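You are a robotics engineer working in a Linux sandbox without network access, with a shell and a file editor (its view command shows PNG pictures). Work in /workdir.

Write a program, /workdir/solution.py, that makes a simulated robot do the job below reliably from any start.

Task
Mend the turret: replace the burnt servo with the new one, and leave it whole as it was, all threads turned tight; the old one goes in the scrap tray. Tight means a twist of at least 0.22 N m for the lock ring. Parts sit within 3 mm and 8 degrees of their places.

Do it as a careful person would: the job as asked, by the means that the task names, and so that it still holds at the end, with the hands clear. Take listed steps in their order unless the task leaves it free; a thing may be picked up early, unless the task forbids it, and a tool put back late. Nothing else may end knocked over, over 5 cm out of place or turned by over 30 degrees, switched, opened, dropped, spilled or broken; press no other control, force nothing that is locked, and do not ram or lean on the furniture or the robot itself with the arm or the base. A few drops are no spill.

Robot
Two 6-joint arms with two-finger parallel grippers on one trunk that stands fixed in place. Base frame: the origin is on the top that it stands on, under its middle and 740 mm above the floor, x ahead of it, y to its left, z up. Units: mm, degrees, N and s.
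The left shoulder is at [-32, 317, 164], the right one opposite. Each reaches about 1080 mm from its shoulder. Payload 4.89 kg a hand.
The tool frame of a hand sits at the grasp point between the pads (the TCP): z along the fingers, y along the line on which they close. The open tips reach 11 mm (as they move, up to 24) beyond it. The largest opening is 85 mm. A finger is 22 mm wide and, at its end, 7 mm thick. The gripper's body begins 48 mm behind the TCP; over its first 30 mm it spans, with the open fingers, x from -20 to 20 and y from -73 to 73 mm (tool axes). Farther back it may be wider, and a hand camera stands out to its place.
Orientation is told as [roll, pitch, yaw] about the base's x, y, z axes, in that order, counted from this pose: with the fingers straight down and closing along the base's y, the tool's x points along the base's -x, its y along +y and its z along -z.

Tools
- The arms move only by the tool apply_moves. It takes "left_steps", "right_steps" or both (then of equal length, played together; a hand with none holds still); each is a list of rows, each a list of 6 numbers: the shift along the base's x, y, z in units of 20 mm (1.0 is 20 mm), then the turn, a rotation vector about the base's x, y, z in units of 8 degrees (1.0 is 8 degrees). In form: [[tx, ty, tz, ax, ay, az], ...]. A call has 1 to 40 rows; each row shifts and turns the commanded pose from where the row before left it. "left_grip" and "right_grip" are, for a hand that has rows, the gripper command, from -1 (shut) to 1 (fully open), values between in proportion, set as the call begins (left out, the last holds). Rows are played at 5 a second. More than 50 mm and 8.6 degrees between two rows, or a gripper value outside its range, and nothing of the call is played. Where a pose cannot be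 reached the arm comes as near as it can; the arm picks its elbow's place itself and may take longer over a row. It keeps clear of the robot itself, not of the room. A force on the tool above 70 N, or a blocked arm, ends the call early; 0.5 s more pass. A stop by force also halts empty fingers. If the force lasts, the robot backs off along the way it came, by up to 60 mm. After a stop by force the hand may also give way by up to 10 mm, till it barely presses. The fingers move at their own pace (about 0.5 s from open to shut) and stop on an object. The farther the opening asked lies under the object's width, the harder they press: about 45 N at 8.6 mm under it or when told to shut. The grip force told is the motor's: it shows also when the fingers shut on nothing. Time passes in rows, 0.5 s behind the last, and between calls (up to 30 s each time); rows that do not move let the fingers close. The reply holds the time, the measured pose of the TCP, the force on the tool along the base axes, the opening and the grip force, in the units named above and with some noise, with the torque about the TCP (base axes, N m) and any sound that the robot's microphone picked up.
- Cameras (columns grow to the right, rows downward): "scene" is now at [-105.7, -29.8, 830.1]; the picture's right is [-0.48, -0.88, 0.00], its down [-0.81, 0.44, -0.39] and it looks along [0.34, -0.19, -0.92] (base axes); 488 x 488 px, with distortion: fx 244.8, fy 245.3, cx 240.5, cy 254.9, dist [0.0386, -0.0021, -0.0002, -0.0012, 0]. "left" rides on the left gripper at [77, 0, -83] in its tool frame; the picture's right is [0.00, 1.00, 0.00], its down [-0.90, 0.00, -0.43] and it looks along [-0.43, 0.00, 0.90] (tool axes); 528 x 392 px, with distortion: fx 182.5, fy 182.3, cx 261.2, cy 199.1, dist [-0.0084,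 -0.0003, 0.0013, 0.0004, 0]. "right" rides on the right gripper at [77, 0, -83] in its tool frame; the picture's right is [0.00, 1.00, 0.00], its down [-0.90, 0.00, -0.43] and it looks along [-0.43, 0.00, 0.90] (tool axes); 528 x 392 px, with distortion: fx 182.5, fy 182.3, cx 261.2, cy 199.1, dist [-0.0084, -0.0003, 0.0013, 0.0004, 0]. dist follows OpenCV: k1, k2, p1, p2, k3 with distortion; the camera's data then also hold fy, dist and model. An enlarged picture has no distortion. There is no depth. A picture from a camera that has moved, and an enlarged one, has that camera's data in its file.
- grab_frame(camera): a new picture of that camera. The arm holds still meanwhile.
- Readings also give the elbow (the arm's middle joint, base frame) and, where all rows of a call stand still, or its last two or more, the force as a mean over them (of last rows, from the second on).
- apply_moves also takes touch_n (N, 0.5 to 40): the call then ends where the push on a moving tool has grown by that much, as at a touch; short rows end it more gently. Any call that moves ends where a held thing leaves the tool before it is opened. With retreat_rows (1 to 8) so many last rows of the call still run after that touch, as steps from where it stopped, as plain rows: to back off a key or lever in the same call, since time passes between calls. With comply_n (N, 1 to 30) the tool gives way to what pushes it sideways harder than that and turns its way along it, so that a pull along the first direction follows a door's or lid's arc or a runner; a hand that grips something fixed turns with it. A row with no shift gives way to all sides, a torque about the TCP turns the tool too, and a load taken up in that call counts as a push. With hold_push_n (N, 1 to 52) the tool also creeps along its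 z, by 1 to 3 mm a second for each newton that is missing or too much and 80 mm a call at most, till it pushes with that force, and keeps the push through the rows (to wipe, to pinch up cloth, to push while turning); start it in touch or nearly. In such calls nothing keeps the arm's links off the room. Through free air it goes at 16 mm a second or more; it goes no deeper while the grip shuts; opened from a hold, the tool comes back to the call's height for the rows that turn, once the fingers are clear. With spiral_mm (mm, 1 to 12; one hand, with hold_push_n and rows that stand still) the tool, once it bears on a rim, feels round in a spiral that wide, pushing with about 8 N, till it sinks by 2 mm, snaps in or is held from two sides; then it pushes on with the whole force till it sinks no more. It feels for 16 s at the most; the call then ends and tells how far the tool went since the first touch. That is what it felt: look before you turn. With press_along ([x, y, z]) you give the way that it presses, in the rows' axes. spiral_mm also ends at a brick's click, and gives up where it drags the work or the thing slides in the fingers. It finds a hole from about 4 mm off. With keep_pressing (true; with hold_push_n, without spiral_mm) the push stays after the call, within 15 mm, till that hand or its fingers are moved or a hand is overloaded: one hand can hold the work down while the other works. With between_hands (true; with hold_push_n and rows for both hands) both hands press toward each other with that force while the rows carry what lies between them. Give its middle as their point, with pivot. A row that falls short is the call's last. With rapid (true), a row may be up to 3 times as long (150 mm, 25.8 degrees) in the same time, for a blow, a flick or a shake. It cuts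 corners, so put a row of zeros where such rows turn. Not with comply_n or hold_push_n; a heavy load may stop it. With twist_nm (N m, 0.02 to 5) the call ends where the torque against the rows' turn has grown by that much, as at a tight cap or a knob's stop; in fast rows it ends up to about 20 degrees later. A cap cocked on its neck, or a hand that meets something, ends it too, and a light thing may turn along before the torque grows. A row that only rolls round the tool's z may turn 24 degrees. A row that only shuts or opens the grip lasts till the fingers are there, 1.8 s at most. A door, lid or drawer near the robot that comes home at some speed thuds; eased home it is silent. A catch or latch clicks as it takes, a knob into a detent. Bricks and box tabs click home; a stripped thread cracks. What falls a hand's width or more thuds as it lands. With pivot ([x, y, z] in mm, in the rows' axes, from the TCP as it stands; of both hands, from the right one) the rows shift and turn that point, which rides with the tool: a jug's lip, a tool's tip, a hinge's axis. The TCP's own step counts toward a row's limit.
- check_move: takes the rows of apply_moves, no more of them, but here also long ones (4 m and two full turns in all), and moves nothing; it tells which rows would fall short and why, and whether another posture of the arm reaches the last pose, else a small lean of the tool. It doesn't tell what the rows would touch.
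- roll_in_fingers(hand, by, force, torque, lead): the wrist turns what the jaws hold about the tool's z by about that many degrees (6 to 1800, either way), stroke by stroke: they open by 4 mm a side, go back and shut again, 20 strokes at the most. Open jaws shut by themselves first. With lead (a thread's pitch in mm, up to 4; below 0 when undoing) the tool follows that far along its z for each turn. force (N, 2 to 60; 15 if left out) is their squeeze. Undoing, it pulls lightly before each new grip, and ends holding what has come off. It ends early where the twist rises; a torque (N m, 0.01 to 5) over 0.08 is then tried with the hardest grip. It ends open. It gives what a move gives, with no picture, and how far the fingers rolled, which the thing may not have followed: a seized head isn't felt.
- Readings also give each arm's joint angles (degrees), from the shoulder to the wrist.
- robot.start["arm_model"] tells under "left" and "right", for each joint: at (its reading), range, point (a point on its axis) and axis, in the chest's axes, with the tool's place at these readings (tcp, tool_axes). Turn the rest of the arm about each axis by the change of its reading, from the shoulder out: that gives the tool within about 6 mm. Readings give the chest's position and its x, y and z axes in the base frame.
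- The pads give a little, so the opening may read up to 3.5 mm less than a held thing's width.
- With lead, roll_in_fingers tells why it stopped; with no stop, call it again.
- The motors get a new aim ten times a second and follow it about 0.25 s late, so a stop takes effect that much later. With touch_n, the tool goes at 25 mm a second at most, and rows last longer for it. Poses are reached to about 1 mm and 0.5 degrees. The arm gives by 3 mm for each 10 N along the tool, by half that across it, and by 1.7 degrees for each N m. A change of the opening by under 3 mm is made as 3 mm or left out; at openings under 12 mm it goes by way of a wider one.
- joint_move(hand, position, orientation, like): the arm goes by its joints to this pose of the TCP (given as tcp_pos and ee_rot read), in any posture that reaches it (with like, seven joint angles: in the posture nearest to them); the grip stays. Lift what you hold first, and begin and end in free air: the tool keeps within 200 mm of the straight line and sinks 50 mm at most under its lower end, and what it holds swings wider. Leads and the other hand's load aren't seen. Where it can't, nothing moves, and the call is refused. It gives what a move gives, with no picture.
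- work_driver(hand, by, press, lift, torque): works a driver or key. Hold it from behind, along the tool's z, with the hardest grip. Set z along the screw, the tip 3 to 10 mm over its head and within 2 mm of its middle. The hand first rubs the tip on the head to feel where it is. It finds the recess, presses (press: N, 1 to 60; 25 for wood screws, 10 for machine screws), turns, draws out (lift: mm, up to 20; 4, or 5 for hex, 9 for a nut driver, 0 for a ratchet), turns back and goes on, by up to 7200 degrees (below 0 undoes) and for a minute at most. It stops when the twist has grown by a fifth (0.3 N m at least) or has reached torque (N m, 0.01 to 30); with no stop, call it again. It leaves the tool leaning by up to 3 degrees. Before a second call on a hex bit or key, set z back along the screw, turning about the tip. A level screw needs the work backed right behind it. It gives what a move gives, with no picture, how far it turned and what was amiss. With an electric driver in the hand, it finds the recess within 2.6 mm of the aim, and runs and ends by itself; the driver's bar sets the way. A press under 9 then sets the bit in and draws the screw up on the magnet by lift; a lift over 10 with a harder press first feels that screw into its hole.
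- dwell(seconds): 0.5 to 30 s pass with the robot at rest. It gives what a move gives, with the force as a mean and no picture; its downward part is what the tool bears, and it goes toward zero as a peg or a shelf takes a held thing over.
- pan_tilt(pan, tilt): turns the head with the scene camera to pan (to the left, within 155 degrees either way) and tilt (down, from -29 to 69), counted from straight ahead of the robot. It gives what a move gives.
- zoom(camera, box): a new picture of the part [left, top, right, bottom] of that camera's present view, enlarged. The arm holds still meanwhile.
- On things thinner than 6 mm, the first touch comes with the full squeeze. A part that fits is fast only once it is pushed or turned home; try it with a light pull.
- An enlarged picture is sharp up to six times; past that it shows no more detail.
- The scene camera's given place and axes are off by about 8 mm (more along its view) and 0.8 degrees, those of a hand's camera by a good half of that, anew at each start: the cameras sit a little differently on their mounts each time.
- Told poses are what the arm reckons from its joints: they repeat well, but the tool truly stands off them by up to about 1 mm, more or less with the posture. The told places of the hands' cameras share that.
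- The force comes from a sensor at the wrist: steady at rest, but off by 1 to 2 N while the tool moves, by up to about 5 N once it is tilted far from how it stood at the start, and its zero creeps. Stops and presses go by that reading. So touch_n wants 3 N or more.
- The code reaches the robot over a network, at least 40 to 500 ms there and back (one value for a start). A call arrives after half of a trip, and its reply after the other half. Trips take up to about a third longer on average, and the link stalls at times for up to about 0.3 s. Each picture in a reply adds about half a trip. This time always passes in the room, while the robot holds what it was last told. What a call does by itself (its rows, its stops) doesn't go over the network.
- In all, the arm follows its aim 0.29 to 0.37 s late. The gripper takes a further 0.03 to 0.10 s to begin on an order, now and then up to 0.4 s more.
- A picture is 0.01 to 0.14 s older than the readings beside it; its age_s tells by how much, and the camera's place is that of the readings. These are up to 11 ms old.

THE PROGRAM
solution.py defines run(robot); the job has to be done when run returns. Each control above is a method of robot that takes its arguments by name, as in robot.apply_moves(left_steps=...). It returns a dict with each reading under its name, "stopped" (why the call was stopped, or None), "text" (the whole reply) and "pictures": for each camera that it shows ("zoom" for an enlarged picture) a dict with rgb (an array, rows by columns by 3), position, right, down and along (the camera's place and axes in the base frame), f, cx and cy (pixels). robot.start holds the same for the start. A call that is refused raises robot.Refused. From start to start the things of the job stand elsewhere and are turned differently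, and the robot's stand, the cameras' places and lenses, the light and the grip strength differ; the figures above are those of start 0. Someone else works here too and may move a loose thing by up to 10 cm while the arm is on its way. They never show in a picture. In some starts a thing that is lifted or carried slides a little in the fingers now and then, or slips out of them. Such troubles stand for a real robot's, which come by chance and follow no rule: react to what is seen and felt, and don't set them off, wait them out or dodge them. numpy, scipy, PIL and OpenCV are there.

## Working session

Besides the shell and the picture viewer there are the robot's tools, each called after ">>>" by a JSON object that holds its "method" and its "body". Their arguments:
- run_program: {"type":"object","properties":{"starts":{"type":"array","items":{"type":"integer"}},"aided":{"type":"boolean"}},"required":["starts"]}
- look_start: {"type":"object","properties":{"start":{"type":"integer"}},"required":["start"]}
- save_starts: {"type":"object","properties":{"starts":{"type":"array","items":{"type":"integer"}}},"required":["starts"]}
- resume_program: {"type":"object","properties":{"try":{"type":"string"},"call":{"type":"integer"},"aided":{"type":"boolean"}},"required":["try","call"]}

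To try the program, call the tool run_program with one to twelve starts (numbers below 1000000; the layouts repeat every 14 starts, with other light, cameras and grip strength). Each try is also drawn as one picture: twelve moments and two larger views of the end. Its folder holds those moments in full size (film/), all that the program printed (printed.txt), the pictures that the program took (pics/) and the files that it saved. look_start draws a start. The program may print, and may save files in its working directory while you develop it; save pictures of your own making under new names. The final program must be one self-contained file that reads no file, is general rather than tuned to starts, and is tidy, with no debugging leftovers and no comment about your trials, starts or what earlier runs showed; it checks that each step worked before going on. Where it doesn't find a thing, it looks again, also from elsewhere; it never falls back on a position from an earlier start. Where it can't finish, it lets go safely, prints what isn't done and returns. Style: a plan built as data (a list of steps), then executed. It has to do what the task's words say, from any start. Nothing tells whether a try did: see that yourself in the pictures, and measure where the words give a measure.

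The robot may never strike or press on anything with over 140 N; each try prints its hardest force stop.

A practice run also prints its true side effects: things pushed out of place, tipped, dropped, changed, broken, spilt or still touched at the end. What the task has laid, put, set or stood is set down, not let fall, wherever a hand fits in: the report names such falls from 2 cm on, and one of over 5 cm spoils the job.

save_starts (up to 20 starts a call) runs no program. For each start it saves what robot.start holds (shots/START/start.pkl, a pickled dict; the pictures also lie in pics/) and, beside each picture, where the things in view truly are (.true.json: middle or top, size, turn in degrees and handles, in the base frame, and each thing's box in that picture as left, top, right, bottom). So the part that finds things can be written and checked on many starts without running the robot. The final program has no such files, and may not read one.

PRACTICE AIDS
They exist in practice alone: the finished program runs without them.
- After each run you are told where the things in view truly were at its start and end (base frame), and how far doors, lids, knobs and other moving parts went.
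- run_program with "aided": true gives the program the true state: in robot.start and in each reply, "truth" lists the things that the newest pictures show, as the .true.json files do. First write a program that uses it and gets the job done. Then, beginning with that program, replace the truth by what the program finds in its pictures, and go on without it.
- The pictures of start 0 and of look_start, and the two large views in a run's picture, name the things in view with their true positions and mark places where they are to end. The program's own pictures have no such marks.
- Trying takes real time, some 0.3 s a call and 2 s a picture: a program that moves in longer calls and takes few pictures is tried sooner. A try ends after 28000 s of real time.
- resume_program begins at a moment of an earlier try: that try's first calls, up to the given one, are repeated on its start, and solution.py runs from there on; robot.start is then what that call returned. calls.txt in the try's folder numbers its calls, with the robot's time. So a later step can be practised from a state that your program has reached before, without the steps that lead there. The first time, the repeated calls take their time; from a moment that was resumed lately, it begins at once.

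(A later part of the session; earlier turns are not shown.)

```bash
cd /workdir; ls -la . dev dev/src; cat dev/src/1_vision.py
```

```text
.:
total 36
drwxr-xr-x  7 agent agent 4096 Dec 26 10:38 .
drwxr-xr-x 22 root  root  4096 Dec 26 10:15 ..
drwxr-xr-x  3 agent agent 4096 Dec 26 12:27 dev
drwxr-xr-x  2 agent agent 4096 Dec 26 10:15 pics
drwxr-xr-x 26 agent agent 4096 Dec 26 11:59 runs
drwxr-xr-x 16 agent agent 4096 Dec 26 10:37 shots
-rw-r--r--  1 agent agent 4700 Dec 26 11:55 solution.py
drwxr-xr-x  3 agent agent 4096 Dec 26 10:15 start0

dev:
total 80
drwxr-xr-x 3 agent agent  4096 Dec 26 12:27 .
drwxr-xr-x 7 agent agent  4096 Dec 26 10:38 ..
-rw-r--r-- 1 agent agent  9862 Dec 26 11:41 aided.py
-rw-r--r-- 1 agent agent  4088 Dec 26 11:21 base.py
-rw-r--r-- 1 agent agent 10843 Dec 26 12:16 bundle.pkl
-rw-r--r-- 1 agent agent  4375 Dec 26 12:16 bundle.py
-rw-r--r-- 1 agent agent  1811 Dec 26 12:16 data.py
-rw-r--r-- 1 agent agent   745 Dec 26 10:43 mont.py
-rw-r--r-- 1 agent agent  1580 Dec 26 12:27 mounts.pkl
drwxr-xr-x 2 agent agent  4096 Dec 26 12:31 src
-rw-r--r-- 1 agent agent  1432 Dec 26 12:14 t0.py
-rw-r--r-- 1 agent agent  1900 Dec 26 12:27 t1.py
-rw-r--r-- 1 agent agent  1385 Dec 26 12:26 t2.py
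-rw-r--r-- 1 agent agent  7870 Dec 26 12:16 v0.py

dev/src:
total 56
drwxr-xr-x 2 agent agent  4096 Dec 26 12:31 .
drwxr-xr-x 3 agent agent  4096 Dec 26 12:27 ..
-rw-r--r-- 1 agent agent 19496 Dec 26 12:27 1_vision.py
-rw-r--r-- 1 agent agent  6280 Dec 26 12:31 2_arm.py
-rw-r--r-- 1 agent agent 17747 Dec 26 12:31 3_job.py
"""Mends the turret: head off, lock ring off, burnt servo to the scrap tray, new servo in, ring and head on again.

The left arm does the work. Its hand camera finds each part by fitting a model of the part to the picture.
Lengths are in mm, angles in degrees, forces in N. A pose is a 4 x 4 matrix in the robot's base frame.
"""
import itertools
from collections import namedtuple

import cv2
import numpy as np
from scipy.spatial.transform import Rotation


class Setback(Exception):
    """Something did not go as meant; the step has to begin again with a fresh look."""


# ---------------------------------------------------------------- geometry

X, Y, Z = np.eye(3)
inv = np.linalg.inv
norm = np.linalg.norm


def turn(axis, degrees):
    return Rotation.from_rotvec(np.asarray(axis, float) * degrees, degrees=True).as_matrix()


def frame(position=(0, 0, 0), rotation=np.eye(3)):
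    pose = np.eye(4)
    pose[:3, :3], pose[:3, 3] = rotation, position
    return pose


def apply(pose, points):
    return points @ pose[:3, :3].T + pose[:3, 3]


def nudge(pose, step, pivot=np.zeros(3)):
    """The pose shifted by step[:3] and turned by step[3:] about a point of its own."""
    rotation = turn(step[3:], 1) @ pose[:3, :3]
    return frame(apply(pose, pivot) + step[:3] - rotation @ pivot, rotation)


def heading(vector):
    return np.degrees(np.arctan2(vector[1], vector[0]))


def toward(degrees):
    return turn(Z, degrees) @ X


def wrap(degrees):
    return (degrees + 180) % 360 - 180


def angle_between(first, second):
    return np.degrees(np.arccos(np.clip(first @ second, -1, 1)))


def sides(polygon):
    """Outward unit normals and offsets of the edges of a convex polygon."""
    normals = (np.roll(polygon, -1, 0) - polygon)[:, ::-1] * [1, -1]
    normals /= norm(normals, axis=1)[:, None] + 1e-9
    return normals, (polygon * normals).sum(1)


def hull(points):
    return cv2.convexHull(points[:, :2].astype(np.float32), returnPoints=False)[:, 0]


# ---------------------------------------------------------------- the parts

# A convex piece of a part. shade: 1 has the part's colour, 0 has not, 0.5 may look either way.
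# face: the way in which the piece stands out from the part's body.
Solid = namedtuple("Solid", "points shade face", defaults=(1.0, np.zeros(3)))


def block(x, y, z, rounding=0.0):
    low, high = np.array([x, y, z], float).T
    signs = np.array(list(itertools.product((-1, 1), repeat=3)))
    corners = (low + high) / 2 + signs * ((high - low) / 2 - rounding)
    if not rounding:
        return corners
    ways = np.array(list(itertools.product((0, 1), repeat=3))[1:])
    return (corners[:, None] + rounding * signs[:, None] * ways / norm(ways, axis=1)[:, None]).reshape(-1, 3)


def drum(ends, y, z, radius):
    return np.array([[x, y, z] + turn(X, angle) @ Y * radius for x in ends for angle in range(0, 360, 18)])


def tube(inner, outer, z):
    return [Solid(np.array([toward(angle) * radius + height * Z
                            for angle in (start - 0.2, start + 15.2) for radius in (inner, outer) for height in z]))
            for start in range(0, 360, 15)]


def servo_solids(cap_shade):
    cap = np.vstack([block((1.8, 14.2), (-6.2, 6.2), (34.6, 42)), block((3.8, 12.2), (-4.2, 4.2), (44, 44))])
    labels = [Solid(block((-13.2, 13.2), (8 * side, 8 * side), (2.6, 17.1)), 0.5, side * Y) for side in (-1, 1)]
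    return [Solid(block((-16, 16), (-8, 8), (0, 31.4), 1)), Solid(block((-23, 23), (-7, 7), (19.5, 21.3))),
            Solid(block((2, 14), (-6, 6), (28.4, 37.6), 3)), Solid(cap, cap_shade, Z)] + labels


def head_solids():
    solids = [Solid(block((-12.8, 12.8), (-24, 24), (6, 34), 2.6)), Solid(block((-12.8, 12.8), (-12.4, 12.4), (0, 7))),
              Solid(np.array([[-10.9, 0, 34], [5.9, 8.4, 34], [5.9, -8.4, 34]]), 0.0, Z)]
    for y in (-11, 11):
        solids += [Solid(drum((-12.8, -16.3), y, 20.5, 8.4), 0.5, -X), Solid(drum((-16.3,), y, 20.5, 8.4), 0.0, -X),
                   Solid(drum((-16.3,), y, 20.5, 6.8), 1.0, -X)]
    return solids


def tray_solids():
    def rim(x, y):
        foot, lip = np.array([53.0 * x, 38.0 * y, 0]), np.array([60.0 * x, 45.0 * y, 26])
        return [corner - 5 * cut for corner in (foot, lip) for cut in (x * X, y * Y)]

    corners = [rim(1, 1), rim(-1, 1), rim(-1, -1), rim(1, -1)]
    walls = [Solid(np.array(corners[i - 1] + corners[i])) for i in range(4)]
    return [Solid(block((-53, 53), (-38, 38), (0, TRAY_FLOOR)))] + walls


class Part:
    """A thing's shape in its own frame: upright, with the origin under its middle."""

    def __init__(self, name, colour, solids, faces=(Z, -Z, X, -X, Y, -Y), neck=None):
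        self.name, self.colour, self.solids, self.faces = name, colour, solids, faces
        self.points = np.vstack([solid.points for solid in solids])
        self.middle = self.points[:, 2].max() / 2 * Z
        self.size = norm(np.ptp(self.points, axis=0))
        self.neck = self.middle if neck is None else neck * Z

    def centre(self, pose):
        return apply(pose, self.middle)

    def bottom(self, pose):
        return apply(pose, self.points)[:, 2].min()

    def rests(self, place, level):
        """The ways in which the part can lie at a place, on something at that level."""
        for face in self.faces:
            lying = Rotation.align_vectors([Z], [face])[0].as_matrix()
            for yaw in [0] if self is RING and face[2] else range(0, 360, 15):
                pose = frame(rotation=turn(Z, yaw) @ lying)
                yield frame([*(place - self.centre(pose))[:2], level - self.bottom(pose)]) @ pose


MAT_LEVEL, TRAY_FLOOR, BOSS_TOP = 2.0, 4.0, 46.0
HEAD = Part("scanner head", "dark", head_solids())
RING = Part("lock ring", "orange", tube(18.9, 29.2, (10, 14)) + tube(26, 29.2, (0, 10)), faces=(Z, -Z, X))
NEW = Part("new servo", "blue", servo_solids(0.0), neck=33.0)
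BURNT = Part("burnt servo", "dark", servo_solids(0.5), neck=33.0)
TRAY = Part("scrap tray", "red", tray_solids(), faces=(Z,))
MOUNT = Part("turret mount", None, [Solid(block((-48, 48), (-48, 48), (0, 7)))] + tube(0, 25, (0, BOSS_TOP)))
SEAT_LEVEL = {HEAD: 58.0, RING: 35.1, NEW: 22.5}
SHAFT_OFFSET, THREAD_PITCH, THREAD_LENGTH = 8.0, 2.5, 7.5


def fingertip(opening):
    """How far the tips reach beyond the TCP."""
    return np.interp(opening, [16, 48, 59, 70, 85], [24.4, 21.4, 19.2, 16.4, 11])


def gripper_solids(opening):
    """The gripper with a small margin, in the tool frame."""
    half, tip = opening / 2, fingertip(opening)
    finger = np.vstack([block((-12, 12), (half - 1, half + 8), (tip + 1, tip + 1)),
                        block((-12.5, 12.5), (half - 1, half + 17), (tip - 14, tip - 40))])
    links = np.vstack([block((-15, 15), (half + 2, half + 21), (tip - 33, tip - 40)),
                       block((-21, 21), (5, half + 36), (-48, -70))])
    return ([Solid(points * [1, side, 1]) for points in (finger, links) for side in (1, -1)]
            + [Solid(block((-21, 21), (-40, 40), (-48, -78)))])


# ---------------------------------------------------------------- pictures

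class View:
    """One picture of the hand camera. Its methods take poses and points in the camera's frame."""

    def __init__(self, picture, mounting, tool, opening):
        self.rgb, self.tints = picture["rgb"], {}
        self.tool, self.pose = tool, tool @ mounting
        self.focal = np.array([picture["f"], picture.get("fy", picture["f"])])
        self.centre = np.array([picture["cx"], picture["cy"]])
        self.distortion = picture.get("dist", np.zeros(5))
        self.clear = 1 - self.draw(gripper_solids(opening), inv(mounting))

    def project(self, points):
        x, y = (points[..., :2] / np.maximum(points[..., 2:], 1)).T
        k1, k2, p1, p2 = self.distortion[:4]
        r2 = np.minimum(x * x + y * y, 6)
        radial = 1 + k1 * r2 + k2 * r2 * r2
        bent = [x * radial + 2 * p1 * x * y + p2 * (r2 + 2 * x * x), y * radial + p1 * (r2 + 2 * y * y) + 2 * p2 * x * y]
        return np.array(bent).T * self.focal + self.centre

    def tint(self, colour):
        """How much each pixel has of a colour, from 0 to 1."""
        if colour not in self.tints:
            r, g, b = cv2.split(cv2.GaussianBlur(self.rgb.astype(np.float32), (0, 0), 0.8) + 4)
            bright = np.maximum(np.maximum(r, g), b)
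            value = {"blue": (b - r) / (b + r) / 0.6,
                     "orange": np.minimum((g - b) / (g + b), (r - g) / (r + g)) / 0.3,
                     "red": ((r - g) / (r + g) - abs(g - b) / (g + b)) / 0.4,
                     "dark": np.log(np.percentile(bright, 80) / bright) / 1.5}[colour]
            self.tints[colour] = np.clip(value, 0, 1).astype(np.float32)
        return self.tints[colour]

    def outlines(self, solids, pose):
        """Each solid's outline, as model points and as pixels, from the back to the front."""
        eye = inv(pose)[:3, 3]
        order = [(i + 1) * np.sign(eye @ solid.face - (solid.points @ solid.face).min())
                 for i, solid in enumerate(solids)]
        for solid in (solids[i] for i in np.argsort(order, kind="stable")):
            pixels = self.project(apply(pose, solid.points))
            corners = hull(pixels)
            if len(corners) > 2:
                yield solid.points[corners], pixels[corners], solid.shade

    def draw(self, solids, pose):
        image = np.zeros(self.rgb.shape[:2], np.float32)
        for _, pixels, shade in self.outlines(solids, pose):
            cv2.fillConvexPoly(image, np.round(pixels * 16).astype(np.int32), shade, shift=4)
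        return image

    def contour(self, part, pose):
        """Model points where the part's colour begins, and the picture's direction into that colour."""
        outlines = list(self.outlines(part.solids, pose))
        points, normals = [np.zeros((0, 3))], [np.zeros((0, 2))]
        for corners, pixels, _ in outlines:
            lengths = norm(np.roll(pixels, -1, 0) - pixels, axis=1)
            ends = np.cumsum(lengths)
            stations = np.arange(2, min(ends[-1], 3000), 4.0)
            edge = np.searchsorted(ends, stations)
            left = ((ends[edge] - stations) / lengths[edge])[:, None]
            points.append(corners[edge] * left + np.roll(corners, -1, 0)[edge] * (1 - left))
            normals.append(sides(pixels)[0][edge])
        points, normals = np.vstack(points), np.vstack(normals)
        probes = self.project(apply(pose, points)) + 0.3 * np.array([normals, -normals])
        shades = np.zeros(probes.shape[:2])
        for _, pixels, shade in outlines:
            outward, offsets = sides(pixels)
            shades[(probes @ outward.T <= offsets).all(2)] = shade
        step = shades[0] - shades[1]
        return points[abs(step) > 0.9], (normals * step[:, None])[abs(step) > 0.9]

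    def match(self, part, pose, reach):
        """Pairs contour points with the picture's edges within reach; also counts the points that are in sight."""
        points, normals = self.contour(part, pose)
        if not len(points):
            return points, normals, np.zeros(0), 0
        pixels = self.project(apply(pose, points))
        offsets = np.arange(-reach - 1.5, reach + 1.6, 0.5)
        lines = (pixels[:, None] + offsets[:, None] * normals[:, None]).astype(np.float32)
        tint = cv2.remap(self.tint(part.colour), lines, None, cv2.INTER_LINEAR, borderMode=cv2.BORDER_REPLICATE)
        clear = cv2.remap(self.clear, lines, None, cv2.INTER_NEAREST)
        clear, offsets = clear[:, 4:] * clear[:, :-4], offsets[2:-2]
        rise = (tint[:, 4:] - tint[:, :-4]) * clear
        best = (rise * np.exp(-(offsets / reach) ** 2 / 2))[:, 1:-1].argmax(1) + 1
        before, peak, after = (rise[np.arange(len(best)), best + k] for k in (-1, 0, 1))
        shift = offsets[best] + 0.25 * np.clip((before - after) / np.minimum(before - 2 * peak + after, -1e-6), -2, 2)
        in_sight = clear[:, len(offsets) // 2] > 0
        found = in_sight & (peak > 0.08)
        count = max(in_sight.sum(), 0.4 * len(points))
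        return points[found], normals[found], ((pixels * normals).sum(1) + shift)[found], count

    def likeness(self, part, poses, reach):
        """For each pose: how like the picture the part looks, and the shift in pixels at which it does."""
        shrink, pad = 2, reach // 2 + 8
        height, width = np.array(self.clear.shape) // shrink

        def small(image):
            return np.pad(cv2.resize(image[:height * shrink, :width * shrink], (width, height),
                                     interpolation=cv2.INTER_AREA), pad)

        tint = self.tint(part.colour)
        image = small(np.where(self.clear > 0, tint, np.median(tint)).astype(np.float32))
        for pose in poses:
            drawn = small(self.draw(part.solids, pose))
            x, y, w, h = cv2.boundingRect((drawn > 0).astype(np.uint8))
            if min(w, h) < 4:
                yield 0.0, np.zeros(2)
                continue
            scores = cv2.matchTemplate(image[y - pad:y + h + pad, x - pad:x + w + pad],
                                       drawn[y - 8:y + h + 8, x - 8:x + w + 8], cv2.TM_CCOEFF_NORMED)
            _, score, _, corner = cv2.minMaxLoc(scores)
            yield score, shrink * (np.array(corner) - (pad - 8.0))

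    def from_above(self, image, grid):
        """The image sampled at a grid of points of the base frame; 0 where they are out of sight."""
        pixels = self.project(apply(inv(self.pose), grid)).astype(np.float32)
        return cv2.remap(image, pixels, None, cv2.INTER_LINEAR)


# ---------------------------------------------------------------- fitting models to pictures

Fit = namedtuple("Fit", "pose quality")
GOOD_FIT = 0.6
ON_A_LEVEL = (20, 20, 1.5, 0, 0, 20)
UPRIGHT = (20, 20, 20, 0, 0, 20)
ANYHOW = (20, 20, 20, 20, 20, 20)


def solve(sightings, spread, first=None, reaches=(12, 8, 4, 3, 2)):
    """Finds the unknowns x that lay the parts' contours on the pictures' edges.

    A sighting is (view, part, function from x to the part's pose in that camera's frame). spread tells how far
    each unknown may well be from 0. Returns x and the share of the contours that lies on an edge.
    """
    x, free = np.zeros(len(spread)), np.flatnonzero(spread)
    prior = np.diag(1 / np.array(spread, float)[free] ** 2)
    for reach in reaches:
        poses = first or [place(x) for _, _, place in sightings]
        matches = [view.match(part, pose, reach) for (view, part, _), pose in zip(sightings, poses)]

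        def misses(unknowns):
            return np.concatenate([(view.project(apply(place(unknowns), points)) * normals).sum(1) - edges
                                   for (view, _, place), (points, normals, edges, _) in zip(sightings, matches)])

        miss = misses(x)
        slopes = np.array([(misses(x + step) - miss) / 0.01 for step in 0.01 * np.eye(len(x))[free]])
        for _ in range(6):
            tolerance = max(reach / 3, np.median(abs(miss))) if first and len(miss) else reach / 3
            weighted = slopes * 0.2 / (1 + (miss / tolerance) ** 2)
            x[free] -= np.linalg.solve(weighted @ slopes.T + prior, weighted @ miss + prior @ x[free])
            miss = misses(x)
        first = None
    return x, (abs(miss) < 1.5).sum() / max(1, sum(match[3] for match in matches))


def refine(views, part, pose, spread):
    """The best pose near the given one."""
    sightings = [(view, part, lambda x, into=inv(view.pose): into @ nudge(pose, x, part.middle)) for view in views]
    x, quality = solve(sightings, spread)
    return Fit(nudge(pose, x, part.middle), quality)


def recognise(view, part, guesses, spread, reach=80):
    """The best fit that can be had from the guesses, each of which may be off by reach pixels."""
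    into = inv(view.pose)
    ranked = sorted(zip(view.likeness(part, [into @ pose for pose in guesses], reach), guesses),
                    key=lambda entry: -entry[0][0])
    best, best_score = Fit(guesses[0], 0.0), 0.0
    for (likeness, shift), pose in ranked[:6]:
        if likeness < max(0.3, 0.75 * ranked[0][0][0]):
            break
        centre = part.centre(pose)
        ray = view.pose[:3, :3] @ [*((view.project(apply(into, centre)) + shift - view.centre) / view.focal), 1]
        seen_at = view.pose[:3, 3] + ray * (centre[2] - view.pose[2, 3]) / ray[2]
        fit = refine([view], part, frame(seen_at - centre) @ pose, spread)
        score = fit.quality * next(view.likeness(part, [into @ fit.pose], 0))[0]
        if score > best_score:
            best, best_score = fit, score
    return best


def calibrate(views, mounting, head):
    """Finds the camera's true mounting, and with it the head and the ring, from views all round the turret."""
    seen = [recognise(view, HEAD, [head], UPRIGHT, 60) for view in views]
    if min(fit.quality for fit in seen) < 0.4:
        raise Setback("the head does not show clearly on the turret")

    def sightings(part, pose, unknowns):
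        return [(view, part, lambda x, tool=view.tool: inv(tool @ nudge(mounting, x[:6])) @ nudge(pose, x[unknowns]))
                for view in views]

    of_head, of_ring = slice(6, 12), slice(12, 18)
    spread = [4, 4, 4, 0.5, 0.5, 0.5] + [20, 20, 0, 0, 0, 20] + [5, 5, 0, 0, 0, 0]
    x, quality = solve(sightings(HEAD, head, of_head), spread,
                       [inv(view.pose) @ fit.pose for view, fit in zip(views, seen)], (3, 5, 3))
    for view in views:
        view.pose = view.tool @ nudge(mounting, x[:6])
    head = nudge(head, x[of_head])
    rings = [frame([*apply(head, SHAFT_OFFSET * way)[:2], SEAT_LEVEL[RING]]) for way in (X, Y, -X, -Y)]
    ring = max((refine(views, RING, pose, (1, 1, 0, 0, 0, 0)) for pose in rings), key=lambda fit: fit.quality)
    if quality < GOOD_FIT or ring.quality < 0.25:
        raise Setback("the turret does not look as it should")
    poses = [inv(view.pose) @ pose for pose in (head, ring.pose) for view in views]
    x, _ = solve(sightings(HEAD, head, of_head) + sightings(RING, ring.pose, of_ring), spread, poses, (4, 4, 3, 2, 2))
    return nudge(mounting, x[:6]), nudge(head, x[of_head]), nudge(ring.pose, x[of_ring])


CELL = 4.0


def table_grid(middle, level):
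    x, y = np.meshgrid(*[np.arange(-400, 401, CELL)] * 2, indexing="ij")
    return np.dstack([middle[0] + x, middle[1] + y, np.full(x.shape, level)])


def patches(view, part, middle, level):
    """Places at that level where the picture has a patch of the part's colour and size, the clearest first."""
    grid = table_grid(middle, level)
    clear = view.from_above(view.clear, grid)
    tint = view.from_above(np.clip(2 * view.tint(part.colour) - 0.8, 0, 1), grid) * clear
    sigma = part.size / 4.5 / CELL
    response = cv2.GaussianBlur(tint, (0, 0), sigma) - cv2.GaussianBlur(tint, (0, 0), 2.5 * sigma)
    peaks = (response == cv2.dilate(response, np.ones((11, 11)))) & (response > 0.04)
    return list(grid[peaks][np.argsort(-response[peaks])])


def open_ground(view, middle):
    """A grid on the table and, for each of its points, the distance to anything that is not plain table or mat."""
    grid = table_grid(middle, 0.0)
    image = cv2.GaussianBlur(np.log(view.from_above(view.rgb.astype(np.float32), grid) + 10), (0, 0), 1)
    contrast = cv2.morphologyEx(image, cv2.MORPH_GRADIENT, np.ones((3, 3))).max(2)
    plain = (contrast < 0.09) & (view.from_above(view.clear, grid) > 0.9)
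    return grid, CELL * cv2.distanceTransform(np.pad(plain, 1).astype(np.uint8), cv2.DIST_L2, 5)[1:-1, 1:-1]
```

```bash
cd /workdir; cat dev/src/2_arm.py; cat dev/src/3_job.py
```

```text
# ---------------------------------------------------------------- an arm

HAND_DOWN = np.diag([-1.0, 1.0, -1.0])
STILL = [0.0] * 6
WIDEST, WRIST_LIMIT = 85.0, 162.0


def tool_pose(position, yaw, tilt=0.0, roll=0.0):
    """tilt is about the line on which the fingers close; below 0 it lowers the camera's side."""
    return frame(position, Rotation.from_euler("xyz", [roll, tilt, yaw], degrees=True).as_matrix() @ HAND_DOWN)


def tool_angles(tool):
    """yaw, tilt and roll of a tool pose."""
    return Rotation.from_matrix(tool[:3, :3] @ HAND_DOWN).as_euler("xyz", degrees=True)[::-1]


def at_height(pose, height):
    return frame((height - pose[2, 3]) * Z) @ pose


def rows_through(poses):
    return [[*(after[:3, 3] - before[:3, 3]) / 20,
             *Rotation.from_matrix(after[:3, :3] @ before[:3, :3].T).as_rotvec(degrees=True) / 8]
            for before, after in zip(poses, poses[1:])]


class Arm:
    def __init__(self, robot, side):
        self.robot, self.side, self.reading = robot, side, dict(robot.start)
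        self.base = (np.array(robot.start["arm_model"][side]["point"][0]) + robot.start["chest position"]) * [1, 1, 0]
        self.held_width = None

    def read(self, name):
        return np.array(self.reading[f"{self.side}_{name}"], float)

    @property
    def pose(self):
        return tool_pose(self.read("tcp_pos"), *self.read("ee_rot")[::-1])

    @property
    def opening(self):
        return float(self.read("grip_width"))

    @property
    def wrist(self):
        return self.read("joint angles")[-1]

    def swing_to(self, position):
        return wrap(heading(position - self.base) - heading(self.read("tcp_pos") - self.base))

    def wrist_at(self, tool):
        """About where the last joint will stand at a tool pose."""
        return wrap(self.wrist + tool_angles(tool)[0] - tool_angles(self.pose)[0] - self.swing_to(tool[:3, 3]))

    def yaw_for(self, position, wrist):
        return tool_angles(self.pose)[0] + wrist - self.wrist + self.swing_to(position)

    def way_to(self, tool, pace):
        """Poses along a straight line, at most pace apart, turning the way that the wrist allows."""
        start, angles = self.read("tcp_pos"), tool_angles(self.pose)
        shift, change = tool[:3, 3] - start, tool_angles(tool) - angles
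        change[0] = self.yaw_for(tool[:3, 3], self.wrist_at(tool)) - angles[0]
        count = int(max(norm(shift) / pace, abs(change).sum() / 8)) + 1
        return [tool_pose(start + share * shift, *(angles + share * change)) for share in np.linspace(0, 1, count + 1)]

    def reaches(self, *tools):
        if max(abs(self.wrist_at(tool)) for tool in tools) > WRIST_LIMIT:
            return False
        way = self.way_to(at_height(tools[0], max(tools[0][2, 3], self.pose[2, 3])), 40)
        rows = rows_through([way[0], way[len(way) // 2], way[-1], *tools])
        return "fall short" not in self.robot.check_move(**{f"{self.side}_steps": rows})["text"]

    def play(self, rows, opening=None, **options):
        """Plays rows, and tells whether a force or a twist ended them. A load that is gone is a setback."""
        if opening is not None:
            options[f"{self.side}_grip"] = min(opening, WIDEST) / WIDEST * 2 - 1
        for first in range(0, len(rows), 40):
            self.reading.update(self.robot.apply_moves(**{f"{self.side}_steps": rows[first:first + 40]}, **options))
            if self.reading["stopped"]:
                break
        stopped = self.reading["stopped"] or ""
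        if "left the tool" in stopped:
            self.reading.update(self.robot.apply_moves(**{f"{self.side}_steps": [STILL] * 3}))
        if self.held_width and self.opening < 0.6 * self.held_width:
            self.held_width = None
            raise Setback("the part slipped out of the fingers")
        return bool(stopped) and "left the tool" not in stopped

    def move(self, tool, pace=30.0, within=2.0, opening=None):
        for _ in range(4):
            if self.play(rows_through(self.way_to(tool, pace)) + [STILL], opening):
                raise Setback("the arm met something on its way")
            miss = norm(self.pose[:3, 3] - tool[:3, 3]) + 30 * norm(self.pose[:3, :3] - tool[:3, :3])
            if miss < within:
                return
        if miss > 5:
            raise Setback("a pose is out of reach")

    def rise_to(self, height, pace=20.0):
        if self.pose[2, 3] < height - 2:
            self.move(at_height(self.pose, height), pace, within=4)

    def travel(self, tool, pace=30.0, **options):
        """Up to the pose's height if need be, then across."""
        self.rise_to(tool[2, 3])
        self.move(tool, pace, **options)

    def feel(self, rise, force, pace=1.5):
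        """Moves slowly up or down, and tells whether it met that force."""
        count = int(abs(rise) / pace) + 1
        return self.play([[0, 0, rise / count / 20, 0, 0, 0]] * count, touch_n=force)

    def spin(self, degrees, rise=0.0, pace=12.0, **options):
        """Turns the upright tool about its own axis."""
        count = int(abs(degrees) / pace) + 1
        return self.play([[0, 0, rise / count / 20, 0, 0, degrees / count / 8]] * count + [STILL] * 2, **options)

    def open_to(self, opening):
        self.held_width = None
        self.play([STILL] * 3, opening)

    def close_on(self, width):
        self.play([STILL] * 4, 0.0)
        if abs(self.opening - width) > 4.5:
            raise Setback("the fingers did not close on the part as they should")
        self.held_width = self.opening

    def swing_back(self):
        """Swings round its base to behind the robot, stretching out so that its elbow leaves the table's side."""
        self.rise_to(295)
        start, yaw, joint = self.read("tcp_pos") - self.base, tool_angles(self.pose)[0], self.read("joint angles")[0]
        way = []
        for share in np.linspace(0, 1, 41):
            angle = share * (-164 - joint)
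            radius = np.interp(share, [1 / 3, 1], [norm(start[:2]), 640])
            way.append(tool_pose(self.base + radius * toward(heading(start) + angle) + start[2] * Z, yaw + angle))
        if self.play(rows_through(way)) or self.read("joint angles")[0] > -140:
            raise Setback("the idle arm did not get out of the way")


# ---------------------------------------------------------------- the job

Grasp = namedtuple("Grasp", "yaw tilt then_tilt", defaults=(None,))
HOVER = 125.0  # TCP height at which empty fingers pass over everything on the table
LOOKOUTS = [((70, 60, 290), 0), ((20, 140, 290), -90), ((130, 170, 290), 0), ((70, 0, 290), 70), ((100, 330, 330), 0)]
STROKE, RING_OPENING, TIGHT, TIGHT_ENOUGH = 264.0, 69.0, 0.45, 0.32


def is_upright(pose):
    return angle_between(pose[:3, 2], Z) < 6


def agree(part, first, second, distance, degrees):
    axes = [2] if part is RING else [0, 2]
    return (norm(part.centre(first) - part.centre(second)) < distance
            and all(angle_between(first[:3, axis], second[:3, axis]) < degrees for axis in axes))


def width_across(part, pose, yaw):
    return np.ptp(apply(pose, part.points) @ toward(yaw + 90))


def grasp_pose(part, pose, grasp):
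    """The tool pose with the pads on the part and the tips clear of what it lies on, also once it is turned over."""
    plain = is_upright(pose) and grasp.tilt == 0
    centre = apply(pose, part.neck if plain else part.middle)
    ends = [(grasp.tilt, centre[2] - part.bottom(pose))]
    if grasp.then_tilt is not None:
        turned = frame(rotation=turn(toward(grasp.yaw + 90), grasp.then_tilt - grasp.tilt)) @ pose
        ends.append((grasp.then_tilt, part.centre(turned)[2] - part.bottom(turned)))
    depth = min(8, *((height - 2.5 - 11 * abs(toward(tilt)[1])) / toward(tilt)[0] for tilt, height in ends))
    tool = tool_pose(centre, grasp.yaw, grasp.tilt)
    return tool @ frame((depth - fingertip(width_across(part, pose, grasp.yaw))) * Z)


class Job:
    def __init__(self, robot):
        self.robot, self.arm, self.idle_arm = robot, Arm(robot, "left"), Arm(robot, "right")
        picture, gaze = robot.start["pictures"]["left"], robot.start["pictures"]["scene"]
        camera = frame(picture["position"], np.column_stack([picture[key] for key in ("right", "down", "along")]))
        self.mounting = inv(self.arm.pose) @ camera
        self.mounting[:3, :3] = Rotation.from_matrix(self.mounting[:3, :3]).as_matrix()
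        self.lens = View(picture, self.mounting, self.arm.pose, self.arm.opening)
        self.middle = gaze["position"] - gaze["along"] * gaze["position"][2] / gaze["along"][2]
        self.where = {}  # the poses of the things that lie still, as last seen
        self.seats = {}  # the poses in which the parts belong on the turret
        self.last_place = {}
        self.blocked = []  # tool poses that the fingers could not get down to
        self.held = self.in_hand = self.held_tilt = None

    # ---- looking

    def view_of(self, reply, name):
        self.arm.reading.update(reply)
        return View(reply["pictures"][name], self.mounting, self.arm.pose, self.arm.opening)

    def wide_view(self):
        return self.view_of(self.robot.grab_frame(camera=self.arm.side), self.arm.side)

    def close_view(self, part, place):
        point = apply(inv(self.arm.pose @ self.mounting), place)
        size = np.array(self.lens.clear.shape[::-1])
        box = size * min(1, self.lens.focal[1] * (part.size + 44) / max(point[2], 1) / size[1])
        corner = np.clip(self.lens.project(point) - box / 2, 0, size - box)
        box = [int(value) for value in (*corner, *(corner + box))]
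        return self.view_of(self.robot.zoom(camera=self.arm.side, box=box), "zoom")

    def go_to_lookout(self, offset, yaw):
        tool = tool_pose(self.middle + offset, yaw)
        if not self.arm.reaches(tool):
            return False
        self.arm.rise_to(200)
        self.arm.move(tool, within=8)
        return True

    def likely_places(self, part, level, move_first=False):
        """Yields places where the part may be: as seen from here, then from one lookout after the other."""
        near = self.last_place.get(part, self.middle)
        for lookout in [None] * (not move_first) + LOOKOUTS:
            if lookout is None or self.go_to_lookout(*lookout):
                places = [place for place in patches(self.wide_view(), part, self.middle, level)
                          if 250 < norm(place - self.arm.base) < 1020]
                yield from sorted(places[:12], key=lambda place: norm(place - near))[:5]

    def levels_at(self, part, place):
        """The levels on which the part may be lying at a place."""
        on_turret = part is not TRAY and norm((place - self.middle)[:2]) < 60
        return [MAT_LEVEL / 2] + [SEAT_LEVEL.get(part, SEAT_LEVEL[NEW]), BOSS_TOP] * int(on_turret)

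    def sight(self, part, place, levels):
        """Looks closely at a place. Returns the view, and the part's pose or None."""
        view = self.close_view(part, place)
        guesses = [pose for level in levels for pose in part.rests(place, level)]
        fit = recognise(view, part, guesses, ON_A_LEVEL)
        if fit.quality < GOOD_FIT + 0.1:
            askew = recognise(view, part, guesses, ANYHOW)
            if askew.quality > fit.quality + 0.12 and -6 < part.bottom(askew.pose) < 75:
                fit = askew
        return view, fit.pose if fit.quality >= GOOD_FIT else None

    def note(self, part, pose):
        self.where[part], self.last_place[part] = pose, part.centre(pose)
        return pose

    def locate(self, part):
        """The part's pose as last seen; if there is none, it is searched for."""
        if part in self.where:
            return self.where[part]
        for place in self.likely_places(part, 15.0):
            others = [other.centre(pose) for other, pose in self.where.items() if other.colour == part.colour]
            if all(norm((place - other)[:2]) > 20 for other in others):
                _, pose = self.sight(part, place, self.levels_at(part, place))
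                if pose is not None:
                    return self.note(part, pose)
        raise Setback(f"the {part.name} is nowhere to be seen")

    def still_there(self, part):
        """Looks at the part where it is thought to be. Returns the view, or None if the part lies otherwise."""
        expected = self.where.pop(part)
        view, pose = self.sight(part, part.centre(expected), [part.bottom(expected)])
        if pose is not None:
            self.note(part, pose)
            if part in (BURNT, TRAY):
                expected = min((nudge(expected, np.array([0, 0, 0, *expected[:3, 2] * half])) for half in (0, 180)),
                               key=lambda other: norm(other - pose))
            if agree(part, expected, pose, 8, 10):
                return view
        return None

    def sits_in_place(self, part):
        """Looks from two sides whether the part is down on its seat."""
        seat, views = self.seats[part], []
        self.arm.rise_to(HOVER)
        yaw = tool_angles(self.arm.pose)[0]
        for ahead in (-10, 50):
            self.arm.move(tool_pose([*(seat[:3, 3] + ahead * toward(yaw))[:2], HOVER], yaw))
            views.append(self.close_view(part, part.centre(seat)))
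        fit = max((refine(views, part, frame(rise * Z) @ seat, (1, 1, 20, 1, 1, 2)) for rise in (0, 6, 12)),
                  key=lambda fit: fit.quality)
        self.where.pop(part, None)
        if fit.quality >= GOOD_FIT - 0.1:
            self.note(part, fit.pose)
        return part in self.where and agree(part, seat, fit.pose, 2.5, 6)

    def feel_in_hand(self):
        """Measures how far the held part has slid in the fingers."""
        part, pose = self.held, self.arm.pose @ self.in_hand
        view = self.close_view(part, part.centre(pose))
        fit = max((refine([view], part, frame(-slide * Z) @ pose, (0.5, 0.5, 8, 1, 1, 0.3)) for slide in (0, 4, 8)),
                  key=lambda fit: fit.quality)
        if fit.quality < GOOD_FIT - 0.1 or not is_upright(fit.pose):
            raise Setback(f"the {part.name} has shifted in the fingers")
        pose = frame(part.centre(fit.pose) - part.centre(pose)) @ pose
        self.in_hand = inv(view.tool) @ pose

    # ---- room

    def obstacles(self, leave_out=None):
        """Footprints, as edge normals and offsets, and heights of what stands on the table."""
        for part, pose in self.where.items():
            for solid in part.solids if part is not leave_out else []:
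                points = apply(pose, solid.points)
                if len(hull(points)) > 2:
                    yield *sides(points[hull(points), :2]), points[:, 2].max()

    def room_at(self, points, leave_out=None):
        """How far each point is from everything that stands on the table."""
        return np.min([np.maximum((points[..., :2] @ normals.T - offsets).max(-1), points[..., 2] - top)
                       for normals, offsets, top in self.obstacles(leave_out)], axis=0)

    def free_spot(self, to_tumble=False):
        """A plain, level place near the turret, well within reach. To tumble a part, the camera needs room too."""
        for lookout in LOOKOUTS:
            if not self.go_to_lookout(*lookout):
                continue
            grid, room = open_ground(self.wide_view(), self.middle)
            room = np.minimum(room, self.room_at(grid))
            if to_tumble:
                camera_side = np.round(-110 * toward(self.tumble_yaw(self.middle))[:2] / CELL).astype(int)
                room = np.minimum(room, np.roll(room, -camera_side, (0, 1)) + 25)
            handy = ((abs(norm(grid - self.arm.base, axis=2) - 630) < 210)
                     & (norm(grid - self.idle_arm.base, axis=2) > 240) & (room > 42))
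            if handy.any():
                merit = np.minimum(room, 66) - 0.1 * norm(grid - self.middle, axis=2)
                return grid[handy][merit[handy].argmax()]
        raise Setback("there is no free place on the table")

    def tumble_yaw(self, spot):
        """With this yaw the hand leans across the arm, so that the wrist stays well above the table."""
        return heading(spot - self.arm.base) - 90

    # ---- taking and putting

    def choose_grasp(self, part, grasps, then=lambda grasp: 0):
        """The grasp within reach that has most room and least tilt. then tells what it costs later on."""
        pose = self.where[part]

        def cost(grasp):
            tool, width = grasp_pose(part, pose, grasp), width_across(part, pose, grasp.yaw)
            points = np.vstack([solid.points for solid in gripper_solids(width + 14)]
                               + [block((55, 100), (-25, 25), (-105, -65))])
            room = self.room_at(apply(tool, points), part).min()
            tried = sum(agree(HEAD, tool, other, 15, 20) for other in self.blocked)
            return (3 * max(0, 6 - room) + abs(grasp.tilt) + 60 * tried + then(grasp)
                    + abs(self.arm.wrist_at(tool)) / 60 + 2 * (tool @ self.mounting - tool)[0, 3] / 77)

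        for grasp in sorted(grasps, key=cost):
            tool = grasp_pose(part, pose, grasp)
            if self.arm.reaches(at_height(tool, HOVER), tool):
                return grasp
        raise Setback(f"the {part.name} is out of reach")

    def ways_to_grasp(self, part):
        pose = self.where[part]
        if part is RING and abs(pose[2, 2]) > 0.9:
            yaws = range(0, 360, 30)
        else:
            axes = [pose[:3, 1]] if is_upright(pose) else [axis for axis in pose[:3, :3].T if abs(axis[2]) < 0.5]
            if part is RING:
                axes = [np.cross(pose[:3, 2], Z)]
            axes = axes or [min(pose[:3, :3].T, key=lambda axis: abs(axis[2]))]
            yaws = [heading(axis) + side for axis in axes for side in (-90, 90)]
        return [Grasp(yaw, tilt) for yaw in yaws for tilt in (0, -12, 12, -22, 22, -30, 32, 42)]

    def pick(self, part, grasp, look=True):
        """Takes the part, after looking at it from above and once more with the fingers beside it."""
        pose = self.where[part]
        width = width_across(part, pose, grasp.yaw)
        hover = at_height(grasp_pose(part, pose, grasp), max(HOVER, part.centre(pose)[2] + 65))
        if look:
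            ahead = frame(45 * toward(grasp.yaw)) @ hover
            self.arm.travel(ahead if grasp.tilt <= 0 and self.arm.reaches(ahead) else hover, opening=width + 16)
            from_above = self.still_there(part)
            if from_above is None:
                raise Setback(f"the {part.name} lies otherwise than it did")
            grasp = grasp._replace(yaw=grasp.yaw + self.turned_since(part, pose, grasp))
            pose = self.where[part]
        tool = grasp_pose(part, pose, grasp)
        self.arm.travel(at_height(tool, hover[2, 3]), opening=width + 16)
        self.lower_fingers(part, tool)
        if look:
            beside = self.close_view(part, part.centre(pose))
            fit = refine([from_above, beside], part, pose, UPRIGHT if np.max(abs(pose[2, :3])) > 0.9999 else ANYHOW)
            if refine([beside], part, fit.pose, (0.3,) * 6).quality < GOOD_FIT - 0.15:
                del self.where[part]
                raise Setback(f"the {part.name} is no longer between the fingers")
            pose = fit.pose
            tool = grasp_pose(part, pose, grasp)
            if norm(tool[:3, 3] - self.arm.pose[:3, 3]) > 1.5:
                self.arm.move(tool, 3)
        del self.where[part]
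        self.arm.close_on(width_across(part, pose, grasp.yaw))
        self.hold(part, pose, grasp.tilt)

    def turned_since(self, part, before, grasp):
        """How far the part's sides that the grasp closes on have turned since it had that pose."""
        if part is RING and abs(before[2, 2]) > 0.9:
            return 0.0
        across = self.where[part][:3, :3] @ before[:3, :3].T @ toward(grasp.yaw + 90)
        return 0.0 if abs(across[2]) > 0.5 else wrap(2 * (heading(across) - grasp.yaw - 90)) / 2

    def lower_fingers(self, part, tool):
        """Brings the open fingers down beside the part, feeling for anything in their way."""
        top = apply(self.where[part], part.points)[:, 2].max()
        self.arm.move(at_height(tool, min(self.arm.pose[2, 3], max(top + 32, tool[2, 3]))), 20, within=1)
        if self.arm.feel(tool[2, 3] - self.arm.pose[2, 3], 7, pace=4) and self.arm.pose[2, 3] > tool[2, 3] + 3:
            self.blocked.append(tool)
            del self.where[part]
            raise Setback(f"something is in the fingers' way beside the {part.name}")
        self.arm.play([STILL])

    def hold(self, part, pose, tilt):
        """Notes how the part sits in the fingers, which have centred it and turned it to lie flat on the pads."""
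        relative = inv(self.arm.pose) @ pose
        if part is not RING:
            axis = max(relative[:3, :3].T, key=lambda axis: abs(axis[1]))
            flat = Rotation.align_vectors([Y], [axis * np.sign(axis[1])])[0].as_rotvec(degrees=True)
            relative = nudge(relative, np.array([0, 0, 0, *flat]), part.middle)
        across = apply(relative, part.points)[:, 1]
        self.held, self.held_tilt = part, tilt
        self.in_hand = frame(-(across.max() + across.min()) / 2 * Y) @ relative

    def carry_over(self, tool):
        """Lifts the held part clear of all that is near its way, and carries it to above a tool pose."""
        part, ends = self.held, [self.arm.pose, tool]
        way = np.linspace(*(part.centre(end @ self.in_hand)[:2] for end in ends), 12)
        level = 14 + max([6] + [top for normals, offsets, top in self.obstacles()
                                if (way @ normals.T - offsets).max(1).min() < 100])
        height = level + max(end[2, 3] - part.bottom(end @ self.in_hand) for end in ends)
        self.arm.rise_to(height, 10)
        self.arm.move(at_height(tool, max(height, tool[2, 3] + 16)), 20)

    def resting_pose(self, spot, level, yaws, tilt):
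        """A tool pose within reach at which the held part rests on a spot."""
        for yaw in yaws:
            tool = tool_pose(np.zeros(3), yaw, tilt)
            pose = tool @ self.in_hand
            tool = frame([*(spot - self.held.centre(pose))[:2], level - self.held.bottom(pose)]) @ tool
            if self.arm.reaches(at_height(tool, tool[2, 3] + 60), tool):
                return tool
        raise Setback(f"the place for the {self.held.name} is out of reach")

    def set_down(self, tool):
        """Lowers the held part till it stands, lets go, and looks how it lies."""
        part = self.held
        self.arm.move(at_height(tool, tool[2, 3] + 16), 15)
        if not self.arm.feel(-24, 4):
            raise Setback(f"the {part.name} found nothing to stand on")
        pose = tool @ self.in_hand
        self.let_go()
        self.arm.rise_to(HOVER)
        self.note(part, pose)
        self.still_there(part)
        self.locate(part)

    def put_on(self, spot, yaws=(0, -45, 45, -90, 90, -135, 180), tilt=None):
        tool = self.resting_pose(spot, MAT_LEVEL / 2, yaws, self.held_tilt if tilt is None else tilt)
        self.carry_over(tool)
        self.set_down(tool)

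    def let_go(self):
        self.last_place[self.held] = self.held.centre(self.arm.pose @ self.in_hand)
        self.held = None
        self.arm.open_to(self.arm.opening + 14)

    def tumble(self, part):
        """Turns a part that has fallen over by a quarter turn toward upright, at a place with room for that."""
        pose = self.where[part]
        axis = np.cross(pose[:3, 2], Z)
        if pose[2, 2] < -0.9:
            axis = pose[:3, 0 if part is NEW else 1]
        turned = frame(rotation=turn(axis / norm(axis), 90)) @ pose
        rises = part.centre(turned)[2] - part.bottom(turned) > part.centre(pose)[2] - part.bottom(pose)
        tilts, yaw = ((-30, 60), heading(axis) - 90) if rises else ((60, -30), heading(axis) + 90)
        del self.where[part]
        spot = self.free_spot(to_tumble=True, taken_by=(part, pose))
```

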